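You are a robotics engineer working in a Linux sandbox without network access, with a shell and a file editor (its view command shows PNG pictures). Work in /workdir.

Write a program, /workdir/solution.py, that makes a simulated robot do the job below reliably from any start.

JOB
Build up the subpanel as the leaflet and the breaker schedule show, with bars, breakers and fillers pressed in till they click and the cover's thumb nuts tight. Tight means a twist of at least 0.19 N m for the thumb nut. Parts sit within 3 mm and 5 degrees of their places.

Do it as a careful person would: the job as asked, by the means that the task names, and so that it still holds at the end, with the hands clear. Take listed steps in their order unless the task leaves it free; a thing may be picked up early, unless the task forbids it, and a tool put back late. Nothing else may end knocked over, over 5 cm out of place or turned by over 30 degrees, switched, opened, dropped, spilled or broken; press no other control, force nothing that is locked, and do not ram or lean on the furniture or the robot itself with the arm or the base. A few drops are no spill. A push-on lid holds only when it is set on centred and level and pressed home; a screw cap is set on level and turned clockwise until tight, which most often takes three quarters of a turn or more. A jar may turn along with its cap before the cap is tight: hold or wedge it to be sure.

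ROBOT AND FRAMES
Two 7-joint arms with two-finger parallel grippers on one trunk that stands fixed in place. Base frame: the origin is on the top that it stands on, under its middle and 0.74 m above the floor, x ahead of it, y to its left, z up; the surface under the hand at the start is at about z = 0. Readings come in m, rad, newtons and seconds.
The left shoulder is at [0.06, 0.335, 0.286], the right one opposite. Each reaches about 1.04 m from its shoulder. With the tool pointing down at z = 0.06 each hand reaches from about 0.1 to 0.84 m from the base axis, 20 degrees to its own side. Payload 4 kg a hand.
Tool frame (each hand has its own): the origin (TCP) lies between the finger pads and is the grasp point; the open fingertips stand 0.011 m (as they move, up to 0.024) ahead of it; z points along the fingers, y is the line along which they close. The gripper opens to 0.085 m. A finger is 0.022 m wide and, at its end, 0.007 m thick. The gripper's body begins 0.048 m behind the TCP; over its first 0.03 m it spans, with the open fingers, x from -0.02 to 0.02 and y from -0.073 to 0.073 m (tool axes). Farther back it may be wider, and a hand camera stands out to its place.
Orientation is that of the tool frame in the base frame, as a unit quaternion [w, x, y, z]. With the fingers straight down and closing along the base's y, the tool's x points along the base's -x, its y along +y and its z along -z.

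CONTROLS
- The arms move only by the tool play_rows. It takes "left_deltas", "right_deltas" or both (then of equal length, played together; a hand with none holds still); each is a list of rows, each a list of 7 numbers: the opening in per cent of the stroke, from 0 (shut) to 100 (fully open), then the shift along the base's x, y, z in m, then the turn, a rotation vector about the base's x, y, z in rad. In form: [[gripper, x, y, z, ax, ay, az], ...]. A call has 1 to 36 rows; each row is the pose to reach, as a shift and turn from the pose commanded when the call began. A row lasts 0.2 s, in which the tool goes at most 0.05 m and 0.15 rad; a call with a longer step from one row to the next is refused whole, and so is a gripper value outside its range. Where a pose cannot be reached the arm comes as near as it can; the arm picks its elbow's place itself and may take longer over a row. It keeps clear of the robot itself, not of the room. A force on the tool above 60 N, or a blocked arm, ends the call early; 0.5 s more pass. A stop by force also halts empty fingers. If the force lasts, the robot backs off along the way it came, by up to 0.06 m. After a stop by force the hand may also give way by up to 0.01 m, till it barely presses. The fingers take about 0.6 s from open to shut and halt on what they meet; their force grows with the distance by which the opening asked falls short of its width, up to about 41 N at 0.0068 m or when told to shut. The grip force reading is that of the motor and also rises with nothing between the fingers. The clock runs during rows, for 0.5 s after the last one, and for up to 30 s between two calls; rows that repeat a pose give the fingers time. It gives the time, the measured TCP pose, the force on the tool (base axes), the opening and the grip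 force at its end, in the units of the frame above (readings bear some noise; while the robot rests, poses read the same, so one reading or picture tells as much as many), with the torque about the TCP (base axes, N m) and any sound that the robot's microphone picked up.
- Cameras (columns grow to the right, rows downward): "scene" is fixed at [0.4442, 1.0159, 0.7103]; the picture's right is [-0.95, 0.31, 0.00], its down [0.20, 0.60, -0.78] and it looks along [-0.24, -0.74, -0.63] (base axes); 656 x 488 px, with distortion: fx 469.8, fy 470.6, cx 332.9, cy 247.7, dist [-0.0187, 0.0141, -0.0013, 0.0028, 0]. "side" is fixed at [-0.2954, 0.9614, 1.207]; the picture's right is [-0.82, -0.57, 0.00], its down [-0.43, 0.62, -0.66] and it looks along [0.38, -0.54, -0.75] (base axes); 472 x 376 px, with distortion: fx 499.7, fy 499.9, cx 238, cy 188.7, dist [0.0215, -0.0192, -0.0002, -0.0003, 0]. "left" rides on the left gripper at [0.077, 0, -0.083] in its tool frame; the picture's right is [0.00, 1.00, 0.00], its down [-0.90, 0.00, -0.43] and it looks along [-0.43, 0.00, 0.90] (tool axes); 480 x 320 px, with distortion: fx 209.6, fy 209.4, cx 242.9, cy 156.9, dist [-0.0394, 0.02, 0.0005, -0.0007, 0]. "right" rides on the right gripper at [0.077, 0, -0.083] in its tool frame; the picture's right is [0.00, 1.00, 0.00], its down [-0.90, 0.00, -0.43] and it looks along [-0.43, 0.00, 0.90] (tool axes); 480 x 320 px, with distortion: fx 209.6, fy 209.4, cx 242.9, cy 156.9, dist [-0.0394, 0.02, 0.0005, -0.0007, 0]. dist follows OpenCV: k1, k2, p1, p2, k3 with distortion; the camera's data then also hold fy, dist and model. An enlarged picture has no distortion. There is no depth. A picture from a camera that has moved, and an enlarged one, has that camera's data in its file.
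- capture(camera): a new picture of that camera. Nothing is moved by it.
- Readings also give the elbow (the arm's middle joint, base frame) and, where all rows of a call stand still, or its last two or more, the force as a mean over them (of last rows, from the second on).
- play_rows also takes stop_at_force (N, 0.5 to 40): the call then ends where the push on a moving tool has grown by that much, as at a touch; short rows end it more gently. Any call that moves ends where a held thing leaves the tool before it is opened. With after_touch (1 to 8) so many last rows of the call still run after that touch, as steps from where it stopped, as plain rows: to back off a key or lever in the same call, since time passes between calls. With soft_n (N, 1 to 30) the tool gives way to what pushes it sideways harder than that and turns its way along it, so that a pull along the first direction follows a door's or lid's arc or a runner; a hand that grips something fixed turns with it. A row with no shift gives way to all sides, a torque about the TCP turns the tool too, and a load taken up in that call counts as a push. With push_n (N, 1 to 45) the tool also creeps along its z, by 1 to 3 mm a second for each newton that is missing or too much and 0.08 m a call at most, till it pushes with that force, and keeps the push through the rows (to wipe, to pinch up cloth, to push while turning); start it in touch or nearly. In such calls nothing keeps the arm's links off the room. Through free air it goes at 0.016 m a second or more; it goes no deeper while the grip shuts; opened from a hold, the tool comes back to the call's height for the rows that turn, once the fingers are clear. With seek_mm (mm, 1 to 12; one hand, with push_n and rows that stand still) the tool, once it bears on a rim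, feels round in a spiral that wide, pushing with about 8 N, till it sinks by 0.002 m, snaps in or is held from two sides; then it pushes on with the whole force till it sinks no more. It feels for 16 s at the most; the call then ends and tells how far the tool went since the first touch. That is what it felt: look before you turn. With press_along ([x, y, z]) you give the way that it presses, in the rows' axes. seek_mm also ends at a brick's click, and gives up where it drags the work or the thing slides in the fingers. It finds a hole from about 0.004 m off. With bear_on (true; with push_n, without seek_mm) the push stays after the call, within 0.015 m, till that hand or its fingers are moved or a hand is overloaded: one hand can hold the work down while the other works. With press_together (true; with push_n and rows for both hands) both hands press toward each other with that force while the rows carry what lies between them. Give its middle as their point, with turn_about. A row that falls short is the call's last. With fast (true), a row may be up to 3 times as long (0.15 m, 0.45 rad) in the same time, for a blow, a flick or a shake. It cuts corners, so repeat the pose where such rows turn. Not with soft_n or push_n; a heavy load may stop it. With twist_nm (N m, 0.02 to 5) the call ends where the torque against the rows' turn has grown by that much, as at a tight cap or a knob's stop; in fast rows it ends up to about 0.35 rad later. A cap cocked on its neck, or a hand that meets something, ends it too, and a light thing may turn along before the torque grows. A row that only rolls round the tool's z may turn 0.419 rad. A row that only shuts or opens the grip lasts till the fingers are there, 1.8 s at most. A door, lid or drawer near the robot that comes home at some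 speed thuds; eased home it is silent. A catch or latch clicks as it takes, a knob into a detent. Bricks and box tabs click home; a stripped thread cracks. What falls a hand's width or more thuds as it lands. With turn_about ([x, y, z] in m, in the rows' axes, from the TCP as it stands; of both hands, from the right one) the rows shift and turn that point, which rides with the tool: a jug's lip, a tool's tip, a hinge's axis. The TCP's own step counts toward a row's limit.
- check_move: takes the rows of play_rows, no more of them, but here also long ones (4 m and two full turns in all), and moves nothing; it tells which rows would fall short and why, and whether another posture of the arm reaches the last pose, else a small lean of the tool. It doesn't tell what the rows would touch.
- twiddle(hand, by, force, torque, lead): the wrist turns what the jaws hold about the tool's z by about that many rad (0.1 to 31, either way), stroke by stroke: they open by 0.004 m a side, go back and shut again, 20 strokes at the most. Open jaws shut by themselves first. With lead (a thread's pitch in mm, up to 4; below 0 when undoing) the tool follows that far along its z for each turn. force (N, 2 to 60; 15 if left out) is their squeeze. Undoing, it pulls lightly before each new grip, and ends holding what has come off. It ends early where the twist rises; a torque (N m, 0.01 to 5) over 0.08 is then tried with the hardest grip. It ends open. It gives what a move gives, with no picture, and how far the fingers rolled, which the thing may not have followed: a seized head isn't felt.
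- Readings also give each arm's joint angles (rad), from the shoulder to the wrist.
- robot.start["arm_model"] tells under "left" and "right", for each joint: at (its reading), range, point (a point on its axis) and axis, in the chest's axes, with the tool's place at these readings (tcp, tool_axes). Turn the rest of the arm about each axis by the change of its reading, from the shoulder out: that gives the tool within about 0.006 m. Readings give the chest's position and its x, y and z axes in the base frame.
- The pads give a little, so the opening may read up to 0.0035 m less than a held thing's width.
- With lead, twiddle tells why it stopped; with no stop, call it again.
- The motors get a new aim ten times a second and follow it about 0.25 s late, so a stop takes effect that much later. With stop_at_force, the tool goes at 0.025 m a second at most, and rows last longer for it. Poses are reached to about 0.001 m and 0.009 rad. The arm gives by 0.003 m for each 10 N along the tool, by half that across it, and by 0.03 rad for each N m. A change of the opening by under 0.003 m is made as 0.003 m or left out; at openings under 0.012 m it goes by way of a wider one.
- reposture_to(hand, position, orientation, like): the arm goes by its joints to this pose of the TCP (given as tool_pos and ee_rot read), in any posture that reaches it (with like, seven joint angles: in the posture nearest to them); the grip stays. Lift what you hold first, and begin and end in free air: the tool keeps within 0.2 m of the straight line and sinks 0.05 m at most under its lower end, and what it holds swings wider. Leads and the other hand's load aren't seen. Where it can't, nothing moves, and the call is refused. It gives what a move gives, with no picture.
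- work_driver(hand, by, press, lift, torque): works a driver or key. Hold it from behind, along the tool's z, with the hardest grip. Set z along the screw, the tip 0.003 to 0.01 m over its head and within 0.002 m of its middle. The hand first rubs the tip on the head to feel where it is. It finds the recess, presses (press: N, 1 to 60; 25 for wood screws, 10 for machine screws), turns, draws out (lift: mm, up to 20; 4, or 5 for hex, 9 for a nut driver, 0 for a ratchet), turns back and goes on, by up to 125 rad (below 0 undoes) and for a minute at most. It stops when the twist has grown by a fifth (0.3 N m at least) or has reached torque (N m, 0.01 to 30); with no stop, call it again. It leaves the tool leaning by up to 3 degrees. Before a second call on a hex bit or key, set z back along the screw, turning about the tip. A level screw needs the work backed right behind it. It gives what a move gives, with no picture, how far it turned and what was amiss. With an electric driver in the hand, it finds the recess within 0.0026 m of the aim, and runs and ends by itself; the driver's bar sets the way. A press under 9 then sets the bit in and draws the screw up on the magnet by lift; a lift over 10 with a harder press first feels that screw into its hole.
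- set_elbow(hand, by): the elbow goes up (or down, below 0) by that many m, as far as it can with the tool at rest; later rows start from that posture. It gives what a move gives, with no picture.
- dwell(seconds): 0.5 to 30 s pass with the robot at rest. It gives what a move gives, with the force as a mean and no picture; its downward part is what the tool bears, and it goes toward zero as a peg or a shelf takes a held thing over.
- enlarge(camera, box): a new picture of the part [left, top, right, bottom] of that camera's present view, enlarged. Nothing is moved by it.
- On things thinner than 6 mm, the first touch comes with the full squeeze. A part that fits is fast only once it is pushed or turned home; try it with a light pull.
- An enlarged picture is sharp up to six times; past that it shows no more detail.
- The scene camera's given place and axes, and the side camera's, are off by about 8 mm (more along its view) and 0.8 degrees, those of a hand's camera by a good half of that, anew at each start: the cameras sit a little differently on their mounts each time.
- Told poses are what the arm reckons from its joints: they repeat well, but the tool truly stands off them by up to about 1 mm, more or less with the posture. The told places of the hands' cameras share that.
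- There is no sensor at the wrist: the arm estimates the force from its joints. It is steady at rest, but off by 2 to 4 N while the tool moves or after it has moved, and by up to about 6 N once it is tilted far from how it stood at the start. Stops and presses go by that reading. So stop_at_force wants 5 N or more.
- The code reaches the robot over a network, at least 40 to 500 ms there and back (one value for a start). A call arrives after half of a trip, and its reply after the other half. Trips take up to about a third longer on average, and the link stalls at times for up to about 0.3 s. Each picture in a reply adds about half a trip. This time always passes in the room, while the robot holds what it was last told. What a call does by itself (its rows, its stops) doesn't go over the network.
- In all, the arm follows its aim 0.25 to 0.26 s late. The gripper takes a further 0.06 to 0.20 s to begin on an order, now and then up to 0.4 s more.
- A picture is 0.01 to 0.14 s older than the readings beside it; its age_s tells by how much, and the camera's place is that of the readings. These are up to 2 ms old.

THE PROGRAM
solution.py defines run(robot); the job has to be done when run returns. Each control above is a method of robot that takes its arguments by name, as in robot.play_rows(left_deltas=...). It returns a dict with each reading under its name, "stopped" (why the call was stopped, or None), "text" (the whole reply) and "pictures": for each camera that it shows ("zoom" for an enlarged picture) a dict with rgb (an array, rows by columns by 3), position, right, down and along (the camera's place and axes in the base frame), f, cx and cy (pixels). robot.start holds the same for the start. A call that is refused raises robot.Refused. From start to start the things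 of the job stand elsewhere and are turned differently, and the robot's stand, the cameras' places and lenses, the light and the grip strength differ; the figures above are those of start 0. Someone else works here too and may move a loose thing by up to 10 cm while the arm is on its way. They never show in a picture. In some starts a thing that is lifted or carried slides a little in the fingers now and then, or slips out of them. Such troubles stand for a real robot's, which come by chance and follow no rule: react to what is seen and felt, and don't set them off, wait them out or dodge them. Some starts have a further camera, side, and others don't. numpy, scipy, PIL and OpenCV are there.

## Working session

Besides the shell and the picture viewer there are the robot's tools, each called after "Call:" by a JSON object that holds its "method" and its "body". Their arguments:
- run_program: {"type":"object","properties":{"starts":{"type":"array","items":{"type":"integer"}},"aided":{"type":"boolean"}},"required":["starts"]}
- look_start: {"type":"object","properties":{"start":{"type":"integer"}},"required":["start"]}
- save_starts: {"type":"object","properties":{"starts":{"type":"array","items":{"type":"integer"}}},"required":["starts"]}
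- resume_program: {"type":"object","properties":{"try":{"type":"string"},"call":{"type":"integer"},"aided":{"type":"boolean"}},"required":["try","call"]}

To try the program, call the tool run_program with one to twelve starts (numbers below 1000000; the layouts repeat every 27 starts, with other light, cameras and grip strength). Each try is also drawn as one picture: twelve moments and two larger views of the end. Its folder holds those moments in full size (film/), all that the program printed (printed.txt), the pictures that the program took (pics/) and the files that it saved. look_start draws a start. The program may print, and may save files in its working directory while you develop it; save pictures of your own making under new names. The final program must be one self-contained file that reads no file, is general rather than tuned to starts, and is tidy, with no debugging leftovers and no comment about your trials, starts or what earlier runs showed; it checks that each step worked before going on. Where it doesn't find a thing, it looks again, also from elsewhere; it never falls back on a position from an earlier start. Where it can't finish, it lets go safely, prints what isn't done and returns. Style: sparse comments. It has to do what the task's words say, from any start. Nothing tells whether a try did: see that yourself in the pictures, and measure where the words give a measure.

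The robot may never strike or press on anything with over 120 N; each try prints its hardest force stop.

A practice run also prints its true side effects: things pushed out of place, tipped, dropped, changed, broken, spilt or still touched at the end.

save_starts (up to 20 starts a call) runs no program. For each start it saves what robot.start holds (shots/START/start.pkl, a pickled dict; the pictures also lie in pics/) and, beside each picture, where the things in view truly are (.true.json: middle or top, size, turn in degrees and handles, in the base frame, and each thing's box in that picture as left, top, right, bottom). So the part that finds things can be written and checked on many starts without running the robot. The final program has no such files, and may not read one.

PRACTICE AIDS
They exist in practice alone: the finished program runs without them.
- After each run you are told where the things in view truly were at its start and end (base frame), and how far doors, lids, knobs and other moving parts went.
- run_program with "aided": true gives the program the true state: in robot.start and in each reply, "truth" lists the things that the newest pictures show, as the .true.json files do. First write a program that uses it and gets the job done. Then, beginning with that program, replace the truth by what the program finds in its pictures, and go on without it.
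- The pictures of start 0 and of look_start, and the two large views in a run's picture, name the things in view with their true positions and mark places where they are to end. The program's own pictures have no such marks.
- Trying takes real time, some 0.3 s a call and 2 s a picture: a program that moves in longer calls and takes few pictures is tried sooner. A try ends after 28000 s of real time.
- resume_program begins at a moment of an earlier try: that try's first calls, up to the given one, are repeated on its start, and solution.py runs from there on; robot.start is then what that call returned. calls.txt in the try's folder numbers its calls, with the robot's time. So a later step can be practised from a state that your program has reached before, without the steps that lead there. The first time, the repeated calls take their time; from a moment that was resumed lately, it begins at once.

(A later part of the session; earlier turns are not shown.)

```bash
cd /workdir; cat parts/40_plan* | tail -n +151; cat parts/50_hands*
```

```text
        slack = arm.slack(tool) if -tool[2, 2] > np.cos(LEAN) else 0
        if slack > SLACK:
            slack = min(slack, arm.slack(shifted(tool, HOVER * Z)) + 0.05)
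        if slack <= SLACK or clearance(heights, hand_on(grasp.width, grasp.play), tool) < MM:
            return 0
        if any(arm is other and np.abs(step_between(tool, pose) * (5, 5, 5, 1, 1, 1)).max() < 0.15
               for other, pose in self.barred):
            return 0
        return min(slack, 0.45) + 0.2 * (clearance(heights, hand_on(grasp.width, 0.024), tool) > 0)

    def snug_ease(self, arm, T, grasp):
        """The same for a hand that may also reach into the narrows of the box."""
        ease = self.ease(arm, T, grasp)
        if not ease and self.table.in_box(T[:3, 3], 0.05):
            ease = 0.5 * self.ease(arm, T, grasp, self.around)
            return ease and ease * self.table.admits(hand_on(grasp.width, grasp.play), T @ grasp.tool)
        return ease

    def direct(self, T):
        """The best way from T straight into the seat, with its ease."""
        judge = self.snug_ease if self.table.in_box(T[:3, 3]) else self.ease
        options = ranked((judge(move.arm, T, move.grasp), ease, move) for ease, move in self.seatings
                         if T[2, 2] > 0.97 or T[2, 2] > 0.8 and is_sound(self.kind, move.grasp, T[2, :3]))
        best = max(options, key=lambda option: option[0] + 4 * option[1], default=None)
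        return best and best[::2]

    def holds(self, T, bold=False):
        """The sound holds of the part at T, the handiest and nearest to its middle first."""
        shape, options = SHAPES[self.kind], []
        for arm, grasp in itertools.product(self.arms, loose_grasps(self.kind, T, bold)):
            ease = (self.snug_ease if bold else self.ease)(arm, T @ grasp.skew, grasp)
            lever = np.linalg.norm(apply(inverse(grasp.tool), shape.centre)[0])
            options.append((ease * (1 - 6 * lever) * (0.6 if grasp.play > PLAY else 1), arm, grasp))
        return (option for option in ranked(options) if is_sound(self.kind, option[2], T[2, :3]))

    @cached_property
    def spots(self):
        return self.table.spots(self.heights)

    def can_land(self, grasp, up):
        return -grasp.tool[:3, 2] @ up > np.cos(LEAN + TIPPING.get(self.kind, 0) * (up[2] == 1))

    def landings(self, arm, grasp, up, near):
        """Poses at which the arm can let go of the part so that it rests with up upward, the handiest first."""
        if not self.can_land(grasp, up):
            return
        excess = np.arccos(min(1, -grasp.tool[:3, 2] @ up)) - LEAN
        if excess > 0:
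            up = turn((excess + 2 * DEG) * unit(np.cross(grasp.tool[:3, 2], up))) @ up
        T = resting(self.kind, up)
        flat, hand = apply(T, SHAPES[self.kind].corners), apply(T @ grasp.tool, hand_on(grasp.width, 0).corners)
        raised = np.clip(1.5 * MM - hand[:, 2].min(), 0, 0.007 * (self.kind in TIPPING)) * Z
        spots = self.spots[self.spots[:, 2] > np.hypot(flat[:, 0], flat[:, 1]).max() + 0.002]
        reach = np.linalg.norm(spots[:, :2] - arm.shoulder[:2], axis=1)
        costs = (0.3 * np.linalg.norm(spots[:, :2] - near[:2], axis=1) + np.maximum(np.abs(reach - 0.42), 0.1)
                 - 2 * np.minimum(spots[:, 2], 0.07))
        chosen = []
        for spot in spots[np.argsort(costs)] * (1, 1, 0):
            if len(chosen) < 30 and all(np.linalg.norm(spot - other) > 0.05 for other in chosen):
                chosen.append(spot)
                poses = [pose(turn(yaw * DEG * Z), spot + raised) @ T for yaw in range(0, 360, 30)]
                yield from ranked((self.ease(arm, goal, grasp), goal) for goal in poses)

    def set_upright(self, arm, grasp, near, tries=90):
        """Where to stand the held part so that it can go into its seat from there."""
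        options = []
        for ease, T in itertools.islice(self.landings(arm, grasp, Z, near), tries):
            onward = self.direct(settled(self.kind, T))
            if onward:
                options.append((min(ease, onward[0]), T))
                if options[-1][0] > 0.5:
                    break
        return best_of(options)

    def by_table(self, T, tries=8):
        options = []
        for ease, arm, grasp in itertools.islice((hold for hold in self.holds(T) if self.can_land(hold[2], Z)), tries):
            landing = self.set_upright(arm, grasp, self.table.box[:3, 3], 12 * tries)
            if landing:
                options.append((min(ease, landing[0]) + 0.3 * min(-grasp.tool[2, 2], -(T @ grasp.tool)[2, 2]),
                                Move(arm, grasp, landing[1])))
                if options[-1][0] > 0.7:
                    break
        return best_of(options)

    def meeting(self, arm, grasp):
        """Where a bar held on its side is passed to the other hand: (ease, its pose, the other's hold)."""
        key = arm, (grasp.tool.round(3) + 0).tobytes()
        if key not in self.meetings:
            other, end = self.arms[arm is self.arms[0]], np.sign(grasp.tool[1, 3])
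            theirs = next(hold for hold in grasps_from_above(*SEAT_HOLDS['bar'][:3], [0])
                          if hold.tool[1, 3] * end < 0 > hold.tool[1, 0] * end)
            options = []
            for x, y, yaw in itertools.product((0.24, 0.3, 0.36), np.linspace(-0.15, 0.15, 7), range(0, 360, 15)):
                T = shifted(resting('bar', unit(Z - np.sign(grasp.tool[0, 2]) * X), (x, y), yaw * DEG), 0.13 * Z)
                if (T @ grasp.tool)[1, 2] * arm.side < -0.45:
                    slack = min(arm.slack(T @ grasp.tool), other.slack(T @ theirs.tool))
                    over_box = self.table.in_box(T[:3, 3], 0.04)
                    options.append((min(slack, 0.45) - 0.1 * over_box - 0.1 * abs(y), T, theirs))
            self.meetings[key] = best_of(options)
        return self.meetings[key]

    def by_hand(self, T):
        """A bar is taken by one end, with the camera and any lean toward that end, and passed on."""
        options = []
        for ease, arm, grasp in self.holds(T) if self.kind == 'bar' else []:
            camera, _, approach, place = grasp.tool[1]
            if abs(grasp.tool[0, 2]) > 0.8 and camera * place > 0.01 and approach * place < 1e-4:
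                meeting = self.meeting(arm, grasp)[0]
                if meeting > SLACK:
                    options.append((min(ease, meeting + 0.2) - 0.2 * abs(approach), Move(arm, grasp, None)))
        return best_of(options)

    def after_pass(self, arm, grasp):
        for _, move in self.seatings:
            if move.arm is arm and np.allclose(move.grasp.tool, grasp.tool):
                return 'seat', move
        landing = self.set_upright(arm, grasp, self.table.box[:3, 3])
        if landing is None:
            raise Trouble('there is no room to stand the bar')
        return 'set down', Move(arm, grasp, landing[1])

    def onward(self, T, tries=8):
        for action, way in (('seat', self.direct), ('pass', self.by_hand),
                            ('set down', lambda T: self.by_table(T, tries))):
            option = way(T)
            if option:
                return action, option[1]

    def set_aside(self, T, suits, bold=False):
        """A Move that lays the part elsewhere at a pose that suits, if need be on another side."""
        for up, holds in zip(sides_up(self.kind, T[2, :3]), itertools.tee(self.holds(T, bold), 3)):
            for _, arm, grasp in itertools.islice((hold for hold in holds if self.can_land(hold[2], up)), 8):
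                for ease, goal in itertools.islice(self.landings(arm, grasp, up, self.table.box[:3, 3]), 0, 150, 3):
                    if ease > 0.3 and suits(settled(self.kind, goal)):
                        return 'set down', Move(arm, grasp, goal)

    def drag_out(self, T):
        """A Move that draws the part along the table, under the shut fingertips, to where it can be held."""
        points = apply(T, SHAPES[self.kind].points)
        touches = ranked((self.ease(arm, T, grasp) * (0.5 - (T @ grasp.tool)[2, 2]), arm, grasp)
                         for arm, grasp in itertools.product(self.arms, touches_on_top(self.kind, T)))[:12]
        for distance, angle in itertools.product((0.03, 0.06, 0.09, 0.12), range(0, 360, 15)):
            shifts = np.linspace(0, distance * heading(angle * DEG), 7)
            snags = [(self.heights[TABLE.cells(points + shift)] > points[:, 2] + MM).sum() for shift in shifts]
            if touches and max(snags) == snags[0] and not snags[-1]:
                ease, arm, grasp = best_of((min(self.ease(arm, shifted(T, shift), grasp) for shift in shifts[2::2])
                                            * ease, arm, grasp) for ease, arm, grasp in touches)
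                if ease and next(self.holds(shifted(T, shifts[-1])), [0])[0] > 0.5:
                    return 'drag', Move(arm, grasp, shifted(T, shifts[-1]))

    def next_move(self, T):
        """What to do with the part at T, and the Move; None where there is no way."""
        def suits(goal):
            return self.onward(goal, 2)

        if self.seatings:
            return self.onward(T) or self.set_aside(T, suits) or self.drag_out(T) or self.set_aside(T, suits, True)
# ---------------------------------------------------------------- moving about and looking

BOX_SEEN = (0.002, 0.002, 0.001, 0.002, 0.002, 0.005)
BOX_LOST = (0.01, 0.01, 0.002, 0.002, 0.002, 0.05)


class Cell:
    """Both arms at the table."""

    def __init__(self, robot):
        readings = dict(robot.start)
        self.arms = [Arm(robot, name, readings) for name in ('left', 'right')]
        self.table = Table(self.arms)
        self.needed = Counter(name for name, _ in STEPS)
        self.barred, self.backdrops = [], {}

    def other(self, arm):
        return self.arms[arm is self.arms[0]]

    def move(self, arm, path, pace=0.045, **options):
        start = arm.tool[:3, 3]
        reply = arm.follow(path, pace, **options)
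        if arm.load and arm.opening < arm.load.width - 0.0045:
            name, arm.load, back = arm.load.part.name, None, start - arm.tool[:3, 3]
            raise Trouble(f'the {name} slipped out of the fingers',
                          arm.tool[:3, 3] + back * 0.1 / max(0.15, np.linalg.norm(back)))
        if reply['stopped'] and not options.keys() & {'stop_at_force', 'push_n', 'twist_nm'}:
            raise Trouble(f'the {arm.name} arm was stopped: {reply["stopped"]}', arm.tool[:3, 3])
        return reply

    def lowest_gap(self, arm, path, heights):
        hand = hand_shape(round(arm.grip / MM) if arm.load is None else round(arm.load.width / MM))
        bodies = [(hand, np.eye(4))] + ([(arm.load.part.shape, arm.load.pose)] if arm.load else [])
        return min(clearance(heights, shape, T @ place) for T in path for shape, place in bodies)

    def route(self, arm, goal):
        """Up, across above all that stands in the way, and down to goal."""
        start, heights = arm.tool, cv2.dilate(self.table.heights(), disc(4))
        swing = np.mean([arm.posture(T)[0] for T in (start, goal)])
        for detour, rise in itertools.product((None, 0.4, 0.3), np.arange(0, 0.21, 0.03)):
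            level = min(start[2, 3], goal[2, 3]) + rise
            stops = [shifted(T, max(0, level - T[2, 3]) * Z) for T in (start, goal)]
            if detour:
                stops.insert(1, pose(tool_axes(swing + np.pi), arm.shoulder * (1, 1, 0) + detour * heading(swing)
                                     + max(level, 0.2) * Z))
            across = arm.arc(stops)
            if self.lowest_gap(arm, stops[:1] + across, heights) > 0.012:
                return stops[:1] + across + [goal]
        stops = [shifted(T, max(0, 0.25 - T[2, 3]) * Z) for T in (start, goal)]
        return stops[:1] + arm.arc(stops) + [goal]

    def travel(self, arm, goal, alone=True):
        if alone:
            self.park(self.other(arm))
        path = self.route(arm, goal)
        if arm.is_twisted():
            self.move(arm, [shifted(arm.tool, max(0, 0.24 - arm.tool[2, 3]) * Z)])
            arm.reposture(shifted(goal, max(0, 0.24 - goal[2, 3]) * Z))
            path = [goal]
        self.move(arm, path)
        if arm.is_twisted() or not arm.is_at(goal):
            self.move(arm, [shifted(arm.tool, max(0, 0.24 - arm.tool[2, 3]) * Z)])
            arm.reposture(shifted(goal, max(0, 0.24 - goal[2, 3]) * Z))
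            self.move(arm, [goal])
        return arm.is_at(goal)

    def park(self, arm):
        if not arm.parked:
            place = arm.shoulder * (1, 1, 0) + 0.33 * heading(arm.side * 80 * DEG) + 0.3 * Z
            poses = [pose(tool_axes(yaw * DEG), place) for yaw in range(0, 360, 30)]
            roll = np.clip(arm.posture(arm.tool)[6], -1.5, 1.5)
            self.travel(arm, min(poses, key=lambda T: abs(arm.posture(T)[6] - roll)), alone=False)
            arm.parked = True

    def view_from(self, arm, T):
        """The wide view from T, or None where the arm does not get there."""
        try:
            if self.travel(arm, T):
                if arm.grip < STROKE:
                    arm.set_grip(STROKE)
                return arm.picture()
        except Trouble as trouble:
            print('Trouble:', trouble)

    def look(self, arm, target, yaw, distance=0.42, lean=0.75):
        """A wide view of target with the camera on the side yaw, or None where the arm cannot take one."""
        for tilt in np.arange(0, lean, 8 * DEG):
            poses = [viewpoint(target, tool_axes(yaw, tilt, toward * DEG), distance) for toward in range(0, 360, 30)]
            poses = [T for T in poses if arm.slack(T) > 0.2 and np.hypot(*(T[:3, 3] - arm.shoulder)[:2]) > 0.24]
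            for T in sorted(poses, key=lambda T: -arm.slack(T)):
                if is_aloft(T):
                    return self.view_from(arm, T)

    def survey(self, number):
        """Views of the whole table, each arm its own side up to the table's end; each number gives other ones."""
        views, twist = [], number * 40 * DEG
        for arm, ys in zip(self.arms, (np.arange(0, 0.7, 0.2), np.arange(-0.2, -1.1, -0.2))):
            own, covered = [], []
            for y in ys - arm.side * 0.1 * (number % 2):
                own.append(self.look(arm, np.array([0.11, y, 0]), twist - arm.side * 90 * DEG))
                covered.append(y)
                if own[-1]:
                    arm.wood = wood_tone(own[-1:]) if arm.wood is None else arm.wood
                    beyond = np.array([(x, y + arm.side * 0.1, 0) for x in np.linspace(0, 0.3, 30)])
                    if sample(own[-1].foreground, own[-1].project(beyond)).mean() > 0.95:
                        break
            own += [self.look(arm, np.array([0.46, y, 0]), twist + arm.side * 90 * DEG) for y in covered[::-1]]
            own = [view for view in own if view]
            arm.wood = wood_tone(own)
            views += own
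        return views

    def get_bearings(self):
        for arm in self.arms:
            x, _, z = arm.tool[:3, 3]
            arm.follow([shifted(arm.tool, (min(0, 0.43 - x), 0, 0.33 - z))])
        views = self.survey(0) + self.survey(1)
        box = find_box(views)
        if box is None:
            views += self.survey(2)
            box = find_box(views)
        if box is None:
            raise Trouble('the box was not found')
        self.table.box, shots = box, []
        for arm in self.arms[::-1]:
            poses = orbit(arm, apply(box, BOX.centre), (18, 32, 46), (0.31, 0.4), 6)
            shots += filter(None, [self.view_from(arm, T) for T in poses])
            arm.box = calibrate(arm, [view for view in shots if view.arm is arm], box)
        way_round = max((np.eye(4), pose(turn(np.pi * Z))), key=lambda T: sum(
            fit(BOX, view.arm.box @ T, [view], BOX_SEEN, 0.002).evidence for view in shots))
        for arm in self.arms:
            arm.box = arm.box @ way_round
        self.table.box = min(self.arms, key=lambda arm: np.linalg.norm(arm.shoulder - arm.box[:3, 3])).box
        self.table.parts = find_parts(views, USUAL_RESTS, self.table.area, self.table.things(), self.needed,
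                                      self.table.is_credible)
        self.table.map_clutter(views)
        self.table.mark_out()
        for part in self.table.parts:
            if part.kind == 'cover':
                self.remember('cover', part.shape, part.pose)

    def missing(self):
        return self.needed - Counter(part.name for part in self.table.parts)

    def take_stock(self, views, place=None):
        """Brings the table up to date where the views show it; views of one place count only for clear cases."""
        table = self.table
        for part in list(table.parts):
            if not part.fallen and any(view.shows(apply(part.pose, part.shape.corners), 20).all() for view in views):
                seen = confirm(part.kind, part.pose, views, table.things([part]), part.name)
                if seen.score < min(part.score, SURE) - 0.3:
                    table.parts.remove(part)
        table.parts += find_parts(views, USUAL_RESTS + ODD_RESTS, table.area, table.things(), self.missing(),
                                  lambda part: place is None and table.is_credible(part), 10 if place is None else 1)
        table.map_clutter(views, place)

    def arm_for(self, place):
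        return min(self.arms, key=lambda arm: abs(np.linalg.norm((place - arm.shoulder)[:2]) - 0.35))

    def look_around(self, place):
        """Looks at a place from several sides, till no part is missing."""
        place, views = np.r_[np.clip(place[0], 0.08, 0.5), place[1], 0], []
        for yaws in ((-90, 90), (0, 180)):
            views += filter(None, [self.look(self.arm_for(place), place, yaw * DEG) for yaw in yaws])
            if views:
                self.take_stock(views, place)
                if not self.missing():
                    break

    def remember(self, name, shape, T):
        """Takes the picture against which a part that falls into the box or onto the cover will show."""
        self.backdrops.pop(name, None)
        for arm, yaw in itertools.product(sorted(self.arms, key=lambda arm: arm.parked), (np.pi, 0, np.pi / 2)):
            view = self.look(arm, apply(T, shape.centre), yaw, 0.36, 0.2)
            if view:
                self.backdrops[name] = view, (shape, T)
                break

    def search_on(self, name):
        """Looks for missing parts where the box or the cover has changed."""
        before, thing = self.backdrops.get(name, (None, None))
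        view = before and self.view_from(before.arm, before.tool)
        if view:
            changed = changes(before, view) * view.silhouette([thing], 15) * (self.table.unexplained(view) > 0.55)
            if changed.sum() > 60:
                mask = cv2.dilate(cv2.morphologyEx(changed, cv2.MORPH_CLOSE, disc(15)), disc(8))
                height = apply(thing[1], thing[0].centre)[2]
                density = cv2.GaussianBlur(view.on_plane(changed, height, 0), (0, 0), 12)
                place = TABLE.point(*np.argwhere(density > 0.5 * density.max()).mean(0)) + height * Z
                self.search(before.arm, place, 0.05, [view], [mask])

    def search_oddities(self):
        for place in self.table.oddities()[:3]:
            self.search(self.arm_for(place), place, 0.04)

    def search(self, arm, place, margin, views=(), masks=()):
        """Looks for missing parts in any pose within margin of place; into the box only with a mask for it."""
        table = self.table
        for name in self.missing():
            shape = SHAPES[KINDS[name]]
            area = TABLE.paint([drum(margin + shape.radius, 0, 1, *place[:2])]) & table.area
            area[cv2.erode(table.familiar.astype(np.uint8), disc(6)) > 0] = 0
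            if not masks:
                TABLE.paint([apply(table.box, BOX.corners)], 0, area)
            shots = [arm.close_up(shape, pose(p=place - shape.centre), margin)
                     for T in orbit(arm, place, (14, 26), (0.28, 0.34), 5) if self.travel(arm, T)]
            part = shots and find_fallen(name, [*views, *shots], [*masks, *map(table.unexplained, shots)], table, area)
            if part:
                table.parts.append(part)
                table.map_clutter(shots, place)
```

```bash
cd /workdir; cat parts/60_work* parts/70_build*
```

```text
# ---------------------------------------------------------------- handling parts

Load = namedtuple('Load', 'part pose width origin')
GRIPPED = (0.0008, 0.0006, 0.0008, 0.004, 0.008, 0.015)
FALLEN = (0.002, 0.002, 0.001, 0.02, 0.02, 0.03)
SLIDES = [pose(p=np.array(by) * MM) for by in [(0, 0, z) for z in (0, 3, 6, 9, 12, -3)] + [(-4, 0, 0), (4, 0, 0)]]
PIVOTS = [nudged(np.eye(4), np.r_[0, 0, 0, angle * DEG * Y], 0.018 * Z) for angle in (-15, -10, -5, 5, 10, 15)]
BACK = pose(p=-0.08 * Z)
# With this axis upright, a part looks much the same from afar when turned over about its y.
LOOKS_ALIKE = {'entry': Z, 'nut': Z, 'bar': X}


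class Handler(Cell):
    """Picking parts up, setting them down and passing them on."""

    def reach(self, arm, T, height=HOVER):
        """Goes to that height over T, in a posture from which the arm can come down to it."""
        if not (self.travel(arm, shifted(T, height * Z)) and arm.can_follow([T])):
            self.barred.append((arm, T))
            raise Trouble(f'a pose is out of the {arm.name} arm\'s reach')

    def feel(self, arm, path, pace=0.005):
        """Follows the path slowly; tells whether it got to the end without a touch."""
        return not self.move(arm, path, pace, stop_at_force=10)['stopped']

    def rise(self, arm, by=HOVER):
        self.move(arm, [shifted(arm.tool, by * Z)], 0.025)

    def sight(self, arm, part):
        """Takes a close look at the part, which may also tell its rating or which end is which."""
        shape, others = part.shape, self.table.things([part])
        view, blockers = arm.close_up(shape, part.pose, 0.02), neighbours(shape, part.pose, others)
        spread, reach = (FALLEN, 0.003) if part.fallen else (on_table(part.kind, part.pose), 0.014)
        found = first = refit(shape, part.pose, view, spread, spread, reach, blockers)
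        if part.kind in LOOKS_ALIKE and abs(part.pose[2, :3] @ LOOKS_ALIKE[part.kind]) > 0.9:
            flipped = nudged(part.pose, np.r_[0, 0, 0, np.pi * part.pose[:3, 1]], part.centre)
            found = likeliest(found, refit(shape, flipped, view, spread, spread, reach, blockers))
        if part.fallen:
            seen, least = Part(part.kind, part.name, found.pose, found.support), min(0.6 * part.score, 0.4)
        else:
            name = None if part.kind in BREAKERS and part.pose[2, 2] > 0.97 else part.name
            seen, least = confirm(part.kind, found.pose, [view], others, name), LIKELY
        if seen.score < least:
            self.table.forget(part)
            raise Trouble(f'the {part.name} is not where it was', part.centre)
        mistaken = seen.name != part.name or found is not first
        part.name, part.pose, part.score = seen.name, seen.pose, max(part.score, seen.score)
        if mistaken:
            raise Trouble('it is not as it seemed from afar')

    def close(self, arm, part, grasp, origin):
        """Shuts the fingers, which centres the part between them; tells whether they hold it."""
        off = inverse(part.pose @ grasp.skew @ grasp.tool) @ arm.tool
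        held = inverse(grasp.tool @ pose(turn(turn_of(off[:3, :3]) * Y), off[:3, 3] * (1, 0, 1)))
        opening = arm.grip
        arm.set_grip(0)
        if -0.0045 < arm.opening - grasp.width < (0.006 if part.fallen else 0.002):
            arm.load = Load(part, held, max(grasp.width, arm.opening - MM), origin)
        else:
            arm.set_grip(opening)
        return arm.load is not None

    def let_go(self, arm):
        load, arm.load = arm.load, None
        arm.set_grip(load.width + RELEASE)

    def pick(self, arm, part, grasp):
        arm.grip = min(STROKE, grasp.width + grasp.play)
        self.reach(arm, part.pose @ grasp.skew @ grasp.tool)
        self.sight(arm, part)
        tool = part.pose @ grasp.skew @ grasp.tool
        self.move(arm, [shifted(tool, HOVER * Z), shifted(tool, 0.07 * Z)], 0.02)
        if not (self.feel(arm, [tool]) and self.close(arm, part, grasp, None if part.fallen else part.pose)):
            self.barred.append((arm, tool))
            self.table.parts.remove(part)
            self.rise(arm)
            raise Trouble(f'the fingers missed the {part.name}', part.centre)
        self.table.parts.remove(part)
        points = apply(inverse(self.table.box) @ part.pose, part.shape.points)
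        if self.table.built.hides(points[points[:, 2] > part.centre[2]], 10 * Z, 2 * MM).any():
            outward = unit((part.centre - self.table.box[:3, 3]) * (1, 1, 0))
            self.feel(arm, [shifted(arm.tool, (-0.012 if self.table.in_box(part.centre) else 0.01) * outward + MM * Z)])
        self.rise(arm)

    def drag(self, arm, part, grasp, goal):
        arm.grip, shift = 0, goal[:3, 3] - part.pose[:3, 3]
        self.reach(arm, part.pose @ grasp.tool)
        self.sight(arm, part)
        tool = part.pose @ grasp.tool
        self.barred.append((arm, tool))
        self.move(arm, [shifted(tool, HOVER * Z), shifted(tool, 0.07 * Z)], 0.02)
        if self.feel(arm, [shifted(tool, 0.004 * Z)]):
            self.feel(arm, [tool], 0.002)
            self.move(arm, [shifted(arm.tool, shift)], 0.004, push_n=10, press_along=[0, 0, -1])
            part.pose, part.score, part.fallen = shifted(part.pose, shift), SURE, False
        self.rise(arm)

    def look_at_load(self, arm):
        """Finds how the part sits in the fingers, where it may have slid or swung; tells whether it was made out."""
        load, tool = arm.load, arm.tool
        view = arm.close_up(load.part.shape, tool @ load.pose, 0.012)
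        found = likeliest(*(fit(load.part.shape, tool @ change @ load.pose, [view], GRIPPED, 0.0025, tool[:3, :3])
                            for change in SLIDES + PIVOTS * (load.part.kind == 'bar')))
        if found.support > 0.4:
            arm.load = load._replace(pose=inverse(tool) @ found.pose)
        return found.support > 0.4

    def set_down(self, arm, goal):
        part = arm.load.part
        self.reach(arm, goal @ inverse(arm.load.pose))
        leeway = 0.007 if self.look_at_load(arm) else 0.022
        tool = goal @ inverse(arm.load.pose)
        self.move(arm, [shifted(tool, HOVER * Z), shifted(tool, 0.07 * Z)], 0.02)
        if self.feel(arm, [shifted(tool, 0.003 * Z)]):
            self.feel(arm, [shifted(tool, -0.5 * MM * Z)], 0.002)
        if arm.tool[2, 3] > tool[2, 3] + leeway:
            TABLE.paint([apply(goal, part.shape.corners)], 0.04, self.table.clutter)
            arm.load = arm.load._replace(origin=None)
            self.rise(arm)
            raise Trouble(f'something is in the way of the {part.name}', goal[:3, 3])
        self.let_go(arm)
        part.pose, part.score, part.fallen = settled(part.kind, goal), SURE, False
        self.table.parts.append(part)
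        self.rise(arm)

    def hand_over(self, giver, meeting, grasp):
        taker, part = self.other(giver), giver.load.part
        self.reach(giver, meeting @ inverse(giver.load.pose), 0)
        self.look_at_load(giver)
        part.pose = giver.tool @ giver.load.pose
        taker.grip = grasp.width + 0.016
        if not self.travel(taker, part.pose @ grasp.tool @ BACK, alone=False):
            raise Trouble('the hands cannot meet')
        view = taker.close_up(part.shape, part.pose, 0.012)
        blockers = [(finger_shape(round(giver.opening / MM)), giver.tool)]
        part.pose = search_fit(part.shape, part.pose, view, (0.002,) * 3 + (0.01,) * 3, 0.008, blockers).pose
        tool = part.pose @ grasp.tool
        self.move(taker, [tool @ BACK, tool @ pose(p=-0.025 * Z)], 0.02)
        taken = self.feel(taker, [tool]) and self.close(taker, part, grasp, None)
        if taken:
            self.let_go(giver)
        empty = giver if taken else taker
        self.move(empty, [empty.tool @ BACK], 0.02)
        self.park(empty)
        if not taken:
            raise Trouble(f'the other hand missed the {part.name}')

    def put_down(self, arm):
        """Frees the hand: the part goes back to where it lay, or else to a free place."""
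        part, held, width, goal = arm.load
        if goal is None:
            up = sides_up(part.kind, -held[2, :3])[0]
            landings = Planner(self, part).landings(arm, Grasp(inverse(held), width), up, arm.tool[:3, 3])
            goal = next(landings, (0, None))[1]
        if goal is None:
            raise Trouble(f'there is no room to put the {part.name} down')
        arm.load = arm.load._replace(origin=None)
        self.set_down(arm, goal)
# ---------------------------------------------------------------- building up

TIGHT, THREAD = 0.36, 1.0
# How far above its seat a part that has found its way in may come to rest.
REST_GAPS = {'single': 0.0035, 'double': 0.0035, 'bar': 0.0042, 'filler': 0.0048, 'entry': 0.003, 'cover': 0.0018,
             'nut': 0.0085}


class Builder(Handler):
    """Seating the parts, step by step."""

    def look_at_box(self, arm):
        blockers = [(arm.load.part.shape, arm.tool @ arm.load.pose)] if arm.load else []
        view = arm.picture((40, 0, 440, 267))
        found = refit(self.table.built, arm.box, view, BOX_SEEN, BOX_LOST, 0.012, blockers=blockers)
        arm.box = found.pose
        return found

    def clicked(self, arm):
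        return 'snap' in arm.heard or 'click' in arm.heard

    def press(self, arm, force, **options):
        self.move(arm, [arm.tool], rest=8, push_n=force, press_along=[0, 0, -1], **options)

    def press_home(self, arm):
        """Presses until the click is heard."""
        for force in (35, 45):
            if not self.clicked(arm):
                self.press(arm, force)
        return self.clicked(arm)

    def lower(self, arm, goal, seek):
        """Lines the held part up over its seat and lowers it; tells whether it went in."""
        kind = arm.load.part.kind
        height = max(HOVER - goal[2, 3], 0.045)
        self.reach(arm, arm.box @ goal @ inverse(arm.load.pose), height)
        self.look_at_load(arm)
        if kind != 'cover':
            self.look_at_box(arm)
        tool = self.target = arm.box @ goal @ inverse(arm.load.pose)
        aside = arm.box[:3, 0] * MM * (1 if kind in BREAKERS else np.sign(goal[0, 3]) * (kind == 'filler'))
        self.move(arm, [shifted(tool, height * Z + aside)], 0.02, rest=1)
        arm.heard = ''
        if self.feel(arm, [shifted(tool, 0.009 * Z + aside), shifted(tool, 0.007 * Z)]):
            self.feel(arm, [tool], 0.002)
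        if seek and arm.tool[2, 3] - tool[2, 3] > REST_GAPS[kind]:
            self.press(arm, 10, seek_mm=4)
        return arm.tool[2, 3] - tool[2, 3] < REST_GAPS[kind]

    def tamp(self, part, seat):
        """Presses on the middle of a part in its seat, with the fingers shut."""
        for _, (arm, grasp, goal) in ranked(Planner(self, part, seat).ways_in(PRESSES[part.kind]))[:2]:
            goal = inverse(self.table.box) @ goal
            arm.grip = 0
            self.reach(arm, arm.box @ goal @ grasp.tool, 0.06)
            self.look_at_box(arm)
            tool = arm.box @ goal @ grasp.tool
            self.move(arm, [shifted(tool, 0.06 * Z), shifted(tool, 0.03 * Z)], 0.02)
            arm.heard = ''
            self.feel(arm, [tool])
            home = self.press_home(arm)
            self.rise(arm, 0.06)
            if home:
                return True
        return False

    def screw_on(self, arm):
        """Turns the nut that stands on its stud till it is tight; one that does not run down is taken off again."""
        load, arm.load, start, turned = arm.load, None, arm.tool, 0
        # A leaning hand rolls askew to the nut, so it takes short strokes.
        leaning = start[2, 2] > -0.999
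        for _ in range(100 if leaning else 7):
            reply = arm.call('twiddle', hand=arm.name, by=0.7 if leaning else 30, lead=THREAD, torque=TIGHT)
            turned += reply['fingers rolled']
            arm.set_grip(load.width + PLAY)
            if 'twist' in str(reply['stopped']) and 20 < turned < 60:
                return True
            if 'twist' in str(reply['stopped']) or 'hard' in str(reply['stopped']) or turned > 60:
                break
            tool = shifted(start, -turned / (2 * np.pi) * THREAD * MM * Z)
            if leaning:
                self.feel(arm, [tool @ pose(turn(-0.35 * Z))], 0.02)
            else:
                self.rise(arm, 0.045)
                self.reach(arm, tool, 0.045)
                self.feel(arm, [tool])
        for _ in range(4):
            reply = arm.call('twiddle', hand=arm.name, by=-30, lead=-THREAD)
            if abs(arm.opening - load.width) < 0.0045:
                arm.load, arm.grip = load._replace(origin=None), 0
                break
            if reply['stopped']:
                break
        return False

    def seat(self, arm, goal):
        """Puts the held part into its seat and makes it fast; goal is that pose in the box."""
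        part = arm.load.part
        for attempt in range(3):
            if self.lower(arm, goal, seek=attempt > 0):
                if part.kind == 'entry':
                    self.press(arm, 15)
                if part.kind in ('entry', 'cover', 'nut') or self.press_home(arm) or part.kind in PRESSES:
                    break
            if not self.feel(arm, [shifted(arm.tool, 0.03 * Z)]):
                break
        else:
            raise Trouble(f'the {part.name} does not go into its seat')
        if part.kind == 'nut':
            fast = self.screw_on(arm)
        else:
            fast = part.kind not in PRESSES or self.clicked(arm)
            self.let_go(arm)
        self.rise(arm)
        if not fast and part.kind in PRESSES:
            fast = self.tamp(part, goal)
        if not fast or part.kind in ('entry', 'cover') and not self.inspect(arm, part, goal):
            raise Trouble(f'the {part.name} is not fast in its seat', apply(arm.box, goal[:3, 3]))
        self.table.built = self.table.built.joined(part.shape, goal)
        self.needed[part.name] -= 1

    def inspect(self, arm, part, goal):
        """Whether the part is seen in its seat."""
        T = arm.box @ goal
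        view = arm.close_up(part.shape, T, 0.02)
        found = refit(part.shape, T, view, (0.001,) * 3 + (0.01,) * 3, (0.005,) * 3 + (0.1,) * 3, 0.008,
                      [(self.table.built, arm.box)])
        self.inspected = found
        return found.support > 0.4 and np.abs(apply(found.pose - T, part.shape.corners)).max() < 0.004

    def choose(self, name, seat):
        """The part to move next with its planner, what to do and how; a neighbour in the way goes first."""
        parts = sorted((part for part in self.table.parts if part.name == name),
                       key=lambda part: np.linalg.norm(part.centre - self.table.box[:3, 3]) - (part.pose[2, 2] > 0.97)
                       - 2 * (part.score < SURE))
        for part in parts:
            planner = Planner(self, part, seat)
            way = planner.next_move(part.pose)
            if way:
                return part, planner, *way
        for part in parts:
            jam = part.centre if Planner(self, part, seat).seatings else apply(self.table.box, seat[:3, 3])
            others = sorted((other for other in self.table.parts if other is not part and other.kind != 'cover'
                             and np.linalg.norm(other.centre - jam) < 0.25),
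                            key=lambda other: np.linalg.norm(other.centre - jam))[:5]
            if others and Planner(self, part, seat, others).next_move(part.pose):
                count = next(k for k in range(1, 6) if Planner(self, part, seat, others[:k]).next_move(part.pose))
                for other in others[:count][::-1]:
                    planner = Planner(self, other)
                    way = planner.set_aside(other.pose, lambda T: np.linalg.norm(T[:3, 3] - jam) > 0.25)
                    if way:
                        return other, planner, *way
        if not parts:
            raise Trouble(f'no {name} is seen')
        self.table.forget(parts[0])
        raise Trouble(f'there is no way to take the {name}', parts[0].centre)

    def bring(self, name, seat):
        """Moves a part of that name until it is fast in the seat."""
        for _ in range(9):
            part, planner, action, move = self.choose(name, seat)
            if action == 'drag':
                self.drag(move.arm, part, move.grasp, move.goal)
                continue
            if action == 'seat' and part.kind == 'cover':
                self.backdrops.pop('cover', None)
                self.reach(move.arm, move.goal @ move.grasp.tool, 0.045)
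                self.look_at_box(move.arm)
            self.pick(move.arm, part, move.grasp)
            if action == 'pass':
                _, meeting, grasp = planner.meeting(move.arm, move.grasp)
                self.hand_over(move.arm, meeting, grasp)
                action, move = planner.after_pass(self.other(move.arm), grasp)
            if action == 'seat':
                self.seat(move.arm, inverse(self.table.box) @ move.goal)
                return
            self.set_down(move.arm, move.goal)
        raise Trouble(f'the {name} does not get nearer to its seat')

    def free_hands(self):
        for arm, _ in itertools.product(self.arms, range(3)):
            try:
                if arm.load:
                    self.put_down(arm)
            except Trouble as trouble:
                print('Trouble:', trouble)

    def find_again(self, name, place, attempt):
        """Looks around place, in the box, on the cover, at what is new on the table, and last over all of it."""
        searches = [lambda: self.search_on('box'), lambda: self.search_on('cover'),
                    lambda: self.take_stock(self.survey(attempt + 2)), self.search_oddities]
        if place is not None:
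            self.look_around(place)
            searches[2:2] = self.search_oddities, lambda: self.search(self.arm_for(place), place * (1, 1, 0), 0.1)
        for search in searches:
            if self.missing()[name]:
                search()

    def install(self, name, place):
        """One step of the leaflet, tried again after each trouble unless the same one keeps coming."""
        seat, troubles, look_at = pose(p=np.array(place) * MM), Counter(), None
        self.remember('box', BOX, self.table.box)
        while troubles.total() < 14 and max(troubles.values(), default=0) < 5:
            try:
                self.find_again(name, look_at, troubles.total())
                self.bring(name, seat)
                return True
            except Trouble as trouble:
                print(f'Trouble with the {name}:', trouble)
                troubles[str(trouble)] += 1
                look_at = trouble.place
                self.free_hands()
        return False


def run(robot):
    builder, open_steps = Builder(robot), list(STEPS)
    try:
        builder.get_bearings()
        while open_steps and builder.install(*open_steps[0]):
            open_steps.pop(0)
    except (Trouble, robot.Refused) as trouble:
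        print('Trouble:', trouble)
    try:
        builder.free_hands()
        for arm in builder.arms:
            builder.park(arm)
    except (Trouble, robot.Refused) as trouble:
        print('Trouble:', trouble)
    print('Not done: ' + ', '.join(name for name, _ in open_steps) if open_steps else 'The subpanel is built up.')
```

```bash
cd /workdir; cat src/dev_head.py src/full.py src/t29.py src/sub.py
```

```text
import pickle, time as _time, os as _os, sys as _sys, traceback as _tb
np.set_printoptions(precision=2, suppress=True, linewidth=200)
class Recorder:
    def __init__(s, robot, first=0):
        s._r=robot; s.t0=_time.time(); s.start=robot.start; s.Refused=robot.Refused; s.log=[]; s.truth=robot.start.get('truth'); s.t_robot=0; s.n=first; s.trace=open('trace.txt','w',buffering=1)
        if not first: pickle.dump(robot.start,open('start.pkl','wb'))
    def note(s,*a): print('   ',*a,file=s.trace)
    def __getattr__(s,name):
        if name.startswith('_'): raise AttributeError(name)
        def f(**k):
            if _time.time()-s.t0>CAP: raise SystemExit('dev time cap')
            t=_time.time(); fr=_sys._getframe(1); stack=[]
            while fr and len(stack)<8:
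                if fr.f_code.co_name not in ('call','follow','move','picture','wrapped','run','<module>','<listcomp>') and 'solution' in fr.f_code.co_filename: stack.append(fr.f_code.co_name)
                fr=fr.f_back
            try: r=getattr(s._r,name)(**k)
            except s.Refused as e:
                s.log.append((name,k,str(e))); print(s.n,name,'REFUSED',e,file=s.trace); raise
            s.t_robot+=_time.time()-t; s.n+=1
            if r.get('truth'): s.truth=r['truth']
            d=dict(r); d['pictures']={c:{a:b for a,b in p.items() if a!='rgb'} for c,p in r.get('pictures',{}).items()}; d['dt']=_time.time()-t; d['n']=s.n
            s.log.append((name,k,d))
            h=k.get('hand') or k.get('camera') or ('left' if 'left_deltas' in k else 'right')
            line=f"{s.n} {r.get('time_s',0):.0f}s {name[:4]} {h[0]} {'<'.join(stack[:3])}"
            if h+'_tool_pos' in r and name!='enlarge':
                line+=f" p{(np.array(r[h+'_tool_pos'])*1000).round(1)} F{np.array(r[h+'_wrist_force']).round(0)} w{r[h+'_grip_width']*1000:.1f}"
            extra={a:b for a,b in r.items() if not a.startswith(('left_','right_','chest')) and a not in ('time_s','text','pictures','truth') and 'joints allow' not in a and b}
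            print(line,extra or '',file=s.trace); return r
        return f
    def dump(s): pickle.dump(s.log,open('log.pkl','wb'))
_View=View
_os.makedirs('views',exist_ok=True)
class View(_View):
    def __init__(s,z,a):
        _View.__init__(s,z,a); s.d=dict(z,hand=a.name,tool=a.tool,opening=a.opening,call=a.robot.n,error=a.camera_error,wood=a.wood)
        pickle.dump(s.d,open(f'views/{a.robot.n}.pkl','wb')); s.n=a.robot.n; s.d=None
def upgrade(s):
    if not isinstance(s.planes,list): s.planes=np.split(s.planes,s.first[1:]); s.balls=np.array([ball(x) for x in s.solids])
def save_state(c,tag):
    robot=c.arms[0].robot
    st=dict(n=robot.n,readings={k:v for k,v in c.arms[0].readings.items() if k.startswith(('left_','right_'))},
        arms=[{k:v for k,v in vars(a).items() if k not in('robot','readings','load')} for a in c.arms],
        table={k:v for k,v in vars(c.table).items() if k not in('parts','built','phantoms')},parts=[(p.kind,p.name,p.pose,p.score) for p in c.table.parts],
        built=vars(c.table.built),rest={k:v for k,v in vars(c).items() if k in ('needed','done')})
    st['table']['clutter']=st['table']['clutter'].astype(np.float16)
    import gzip
    pickle.dump(st,gzip.open(f'state_{tag}.pkl','wb',1)); robot.note('STATE',tag,'at call',robot.n)
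def load_state(cls,robot,path):
    import gzip
    st=pickle.load(gzip.open(path,'rb')); c=cls.__new__(cls); c.arms=[]; c.barred=[]; c.backdrops={}
    robot=Recorder(robot,st['n']) if robot is not None else None
    for d in st['arms']:
        a=Arm.__new__(Arm); vars(a).update(d); a.robot=robot; a.readings=st['readings']; a.load=None; c.arms.append(a)
    c.table=Table.__new__(Table); vars(c.table).update(st['table']); c.table.clutter=c.table.clutter.astype(np.float32)
    c.table.posts=[(p[0],p[-1]) for p in c.table.posts]; c.table.phantoms=[]; c.table.familiar=getattr(c.table,"familiar",cv2.dilate(c.table.strange.astype(np.uint8),disc(5))>0); c.table.parts=[Part(*p) for p in st['parts']]; c.table.built=Shape.__new__(Shape); vars(c.table.built).update(st['built']); upgrade(c.table.built); vars(c).update(st['rest'])
    return c,robot
def spy(cls,name,after):
    f=getattr(cls,name)
    def wrapped(s,*a,**k):
        before=dict(parts=list(s.table.parts),load=[x.load for x in s.arms],box=[x.box for x in s.arms],poses=[x.pose for x in a if isinstance(x,Part)])
        try: r=f(s,*a,**k)
        except Trouble as e: r=e
        try: after(s,a,r,before)
        except Exception as e: s.arms[0].robot.note('SPY ERROR',name,repr(e))
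        if isinstance(r,Trouble): raise r
        return r
    setattr(cls,name,wrapped)
def dpose(A,B,R=np.eye(3)):
    s=step_between(A,B); return np.r_[s[:3]@R*1000,np.degrees(s[3:]@R)].round(1)
FITS=[]
NAMES={'cable entry':'entry','subpanel cover':'cover','double breaker':'double','single breaker':'single','neutral bar':'bar','ground bar':'bar','filler plate':'filler','thumb nut':'nut'}
def _rec(robot,kind,T,prior=None):
    FITS.append((robot.n,kind,T,prior,robot.truth)); pickle.dump(FITS,open('fits.pkl','wb'))
def _true(robot,kind,T):
    tr=robot.truth; tr=tr['things'] if isinstance(tr,dict) else tr or []
    c=apply(T,SHAPES[kind].centre); t=min((t for t in tr if NAMES.get(t['name'])==kind),key=lambda t:np.linalg.norm(c-t['centre']),default=None)
    return f"true-est {((t['centre']-c)*1000).round(1)} z{t['centre'][2]} tilt {t['tilt']} yaw {t['yaw']}" if t else ''
def _load(s,a,r,b):
    arm=a[0]; i=s.arms.index(arm)
    if isinstance(r,Trouble): arm.robot.note('load lost',r); _rec(arm.robot,b['load'][i].part.kind,arm.tool@b['load'][i].pose); return
    T=arm.tool@arm.load.pose
    arm.robot.note('load moved',dpose(b['load'][i].pose,arm.load.pose),r,_true(arm.robot,arm.load.part.kind,T)); _rec(arm.robot,arm.load.part.kind,T,arm.tool@b['load'][i].pose)
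def _box(s,a,r,b):
    arm=a[0]; i=s.arms.index(arm)
    if isinstance(r,Trouble): arm.robot.note('box lost',r); _rec(arm.robot,'box',arm.box); return
    arm.robot.note('box moved',dpose(b['box'][i],arm.box),'support %.2f'%r.support); _rec(arm.robot,'box',r.pose,b['box'][i])
def _sight(s,a,r,b):
    a[0].robot.note('sight',a[1].name,dpose(b['poses'][0],a[1].pose),r if isinstance(r,Trouble) else 'score %.2f'%a[1].score,_true(a[0].robot,a[1].kind,a[1].pose)); _rec(a[0].robot,a[1].kind,a[1].pose,b['poses'][0])
def _inspect(s,a,r,b):
    arm,part,goal=a[:3]; T=arm.box@goal
    if isinstance(r,Trouble): arm.robot.note('inspect',r); return
    ok,r=r,s.inspected; arm.robot.note('inspect',ok,part.name,dpose(T,r.pose),'support %.2f'%r.support,'| seat',_true(arm.robot,part.kind,T)); _rec(arm.robot,part.kind,r.pose,T)
def _lower(s,a,r,b):
    a[0].robot.note('lower',r,'gap %.1f'%((a[0].tool-s.target)[2,3]*1000) if hasattr(s,'target') else '')
def _choose(s,a,r,b):
    s.arms[0].robot.note('choose',r if isinstance(r,Trouble) else (r[0].name,r[0].centre.round(3),r[2],r[3].arm.name))
def _stock(s,a,r,b):
    s.arms[0].robot.note('stock missing',dict(s.missing()),[(p.name[:2],*(p.centre*1000).round().astype(int).tolist(),float(round(p.score,2))) for p in s.table.parts if p not in b['parts']])
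for _n,_f in dict(look_at_load=_load,look_at_box=_box,sight=_sight,inspect=_inspect,lower=_lower,choose=_choose,take_stock=_stock).items(): spy(Builder,_n,_f)
_ff=find_fallen
def find_fallen(name,views,masks,table,area):
    place=TABLE.point(*np.argwhere(area).mean(0))
    robot=views[0].arm.robot; t=_time.process_time(); part=_ff(name,views,masks,table,area)
    pickle.dump(dict(name=name,views=[v.n for v in views],ref=next((b[0].n for b in CELLS[0].backdrops.values() if np.abs(b[0].tool-views[0].tool).max()<0.015),None),place=place,box=table.box,built=vars(table.built),parts=[(p.kind,p.name,p.pose,p.score) for p in table.parts],found=part and (part.pose,part.score),truth=robot.truth),open(f'fallen_{robot.n}.pkl','wb'))
    robot.note('fallen',name,'%.0fs'%(_time.process_time()-t),*((apply(inverse(table.box),part.centre)*1000,'up',part.pose[2,:3],'support %.2f'%part.score,_true(robot,part.kind,part.pose)) if part else ['not found']))
    if part: _rec(robot,part.kind,part.pose)
    return part
CELLS=[]
_print=print
def print(*a,**k):
    _print(*a,**k)
    if not k and ROBOT: ROBOT[0].note('PRINT',*a)
ROBOT=[]
_run=run
def run(robot):
    global Builder, STEPS
    t=_time.time(); B=Builder; first=globals().get('FIRST',0)
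    if RESUME:
        c,robot=load_state(B,robot,RESUME[0]); first=RESUME[1]; c.get_bearings=lambda: None
    else:
        robot=Recorder(robot); c=B(robot)
    CELLS.append(c); ROBOT.append(robot); ALL=STEPS; STEPS=STEPS[first:LAST]; Builder=lambda robot: c; install=c.install
    def step(name,place):
        k=ALL.index((name,place)); save_state(c,k); robot.note('STEP',k,name); return install(name,place)
    c.install=step
    import cProfile,pstats; prof=cProfile.Profile() if PROFILE else None
    if DROPS: inject(c,robot)
    try: prof.runcall(_run,robot) if prof else _run(robot)
    finally:
        if prof: prof.dump_stats('prof.bin')
        robot.note('cpu',round(_time.process_time()))
        robot.dump(); robot.note('real',round(_time.time()-t),round(robot.t_robot))

def inject(c,robot):
    """Dev only: lets go of the part on its way over the box, once in each of the steps in DROPS."""
    rng=np.random.default_rng(int(abs(c.arms[0].readings['left_tool_pos'][0])*1e5)+SEED); lower=c.lower; install=c.install; todo=[]
    def step(name,place):
        k=_ALL.index((name,place)); todo[:]=[k]*list(DROPS).count(k)
        done=install(name,place); robot.note('RESULT',k,name,done); _print('RESULT',k,name,done)
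        if not done:
            c.needed[name]-=1
            for p in [p for p in c.table.parts if p.fallen]: c.table.parts.remove(p); c.table.built=c.table.built.joined(p.shape,inverse(c.table.box)@p.pose)
        return True
    def drop(arm,goal,seek):
        if not todo: return lower(arm,goal,seek)
        todo.pop(); c.park(c.other(arm))
        if SEED>=100:
            T=shifted(arm.box@goal@inverse(arm.load.pose),max(HOVER-goal[2,3],0.045)*Z); c.reach(arm,T,0); name=arm.load.part.name
            top=max(HOVER-goal[2,3],0.045); h=rng.uniform(0.3,1)*top; s=h/0.05
            P=nudged(shifted(T,(h-top)*Z),np.r_[rng.normal(size=2)*0.002*s,0,rng.normal(size=2)*0.05*s,rng.normal()*0.02*s],T[:3,3]+(h-top-0.02)*Z)
            c.feel(arm,[P]); w=arm.load.width; arm.load=None; arm.set_grip(w+0.006); place=arm.tool[:3,3]; c.rise(arm,0.05)
            raise Trouble(f'the {name} DROPPED {len(todo)}',place)
        T=shifted(arm.box@goal@inverse(arm.load.pose),max(HOVER-goal[2,3],0.045)*Z)
        poses=arm.spaced(c.route(arm,T),0.045); margin=0.1 if arm.load.part.kind=='cover' else 0.01
        ks=[k for k,P in enumerate(poses[:-1]) if c.table.in_box(P[:3,3],margin) and k>0] or [len(poses)-2]
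        k=rng.choice(ks); poses=poses[:k+2]; start=arm.tool[:3,3]
        if len(poses)>36: arm.follow(poses[:-20],0.045); poses=poses[-20:]
        rows=arm.rows(poses); name=arm.load.part.name; arm.grip=min(STROKE,arm.load.width+0.02); arm.load=None
        for r in rows[-2:]: r[0]=100*arm.grip/STROKE
        arm.call('play_rows',**{arm.name+'_deltas':rows}); back=start-arm.tool[:3,3]
        raise Trouble(f'the {name} DROPPED',arm.tool[:3,3]+back*0.03/max(0.15,np.linalg.norm(back)))
    c.install=step; c.lower=drop
_ALL=list(STEPS)
if globals().get('UNDO'):
    _call=Arm.call; _once=[1]
    def _fake(s,control,**k):
        r=_call(s,control,**k)
        if control=='twiddle' and _once: _once.clear(); r=dict(r,stopped='twist (FAKE)')
        return r
    Arm.call=_fake
# replay get_bearings on recorded views; memory and results
import sys,resource; args=sys.argv[1:]; sys.argv=sys.argv[:1]
exec(open('/workdir/src/offline.py').read()); cv2.setNumThreads(1)
def rss():
if len(args)==1: print('base',rss())
for d in args:
    st=pickle.load(open(d+'/start.pkl','rb')); c=Builder(Fake(st)); tr=st['truth']; tr=tr['things'] if isinstance(tr,dict) else tr
    L=[l for l in open(d+'/trace.txt') if ' enla ' in l or 'STATE' in l]; L=L[:next((i for i,l in enumerate(L) if 'STATE' in l or 'remember' in l),len(L))]
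    def view(n):
        p=pickle.load(open(f'{d}/views/{n}.pkl','rb')); f=FakeArm(p['hand']); f.tool,f.opening=p['tool'],p['opening']; v=View(p,f); v.arm=c.arms[p['hand']=='right']; return v
    S=[int(l.split()[0]) for l in L if 'look' in l]; O=[int(l.split()[0]) for l in L if 'look' not in l]
    def survey(k):
        V=[view(n) for n in S] if k==0 else []
        for a in c.arms if V else []: a.wood=wood_tone([v for v in V if v.arm is a][-10:])
        return V
    c.survey=survey; c.view_from=lambda a,T: view(O.pop(0)) if O else None; c.remember=lambda *a:None
    for a in c.arms: a.follow=lambda *a:None
    t0=time.time(); c.get_bearings()
    def err(p): return min([np.linalg.norm(p.centre-t['centre']) for t in tr if KIND.get(t['name'])==p.kind],default=0)
    P=c.table.parts
    print(d[5:],len(S),'%.0fs'%(time.time()-t0),rss(),(c.table.box[:3,3]*1000).round(1),'miss',dict(c.missing()),'mean %.3f'%np.mean([p.score for p in P]),[(p.name,round(float(p.score),2),'ok' if err(p)<0.008 else 'BAD') for p in P if p.score<SURE or (err(p)>0.008 and p.kind!='nut')],'clutter',int((c.table.clutter>0).sum()),flush=True)
def sub(f,a,b,n=1):
    f='/workdir/parts/'+f+'.py' if '/' not in f else f
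    s=open(f).read(); assert s.count(a)>=1,(f,a); open(f,'w').write(s.replace(a,b) if n==0 else s.replace(a,b,n))
def cut(f,a,b,new):
    f='/workdir/parts/'+f+'.py' if '/' not in f else f
    s=open(f).read(); i=s.index(a); j=s.index(b,i+1) if b else len(s); open(f,'w').write(s[:i]+new+s[j:])
```

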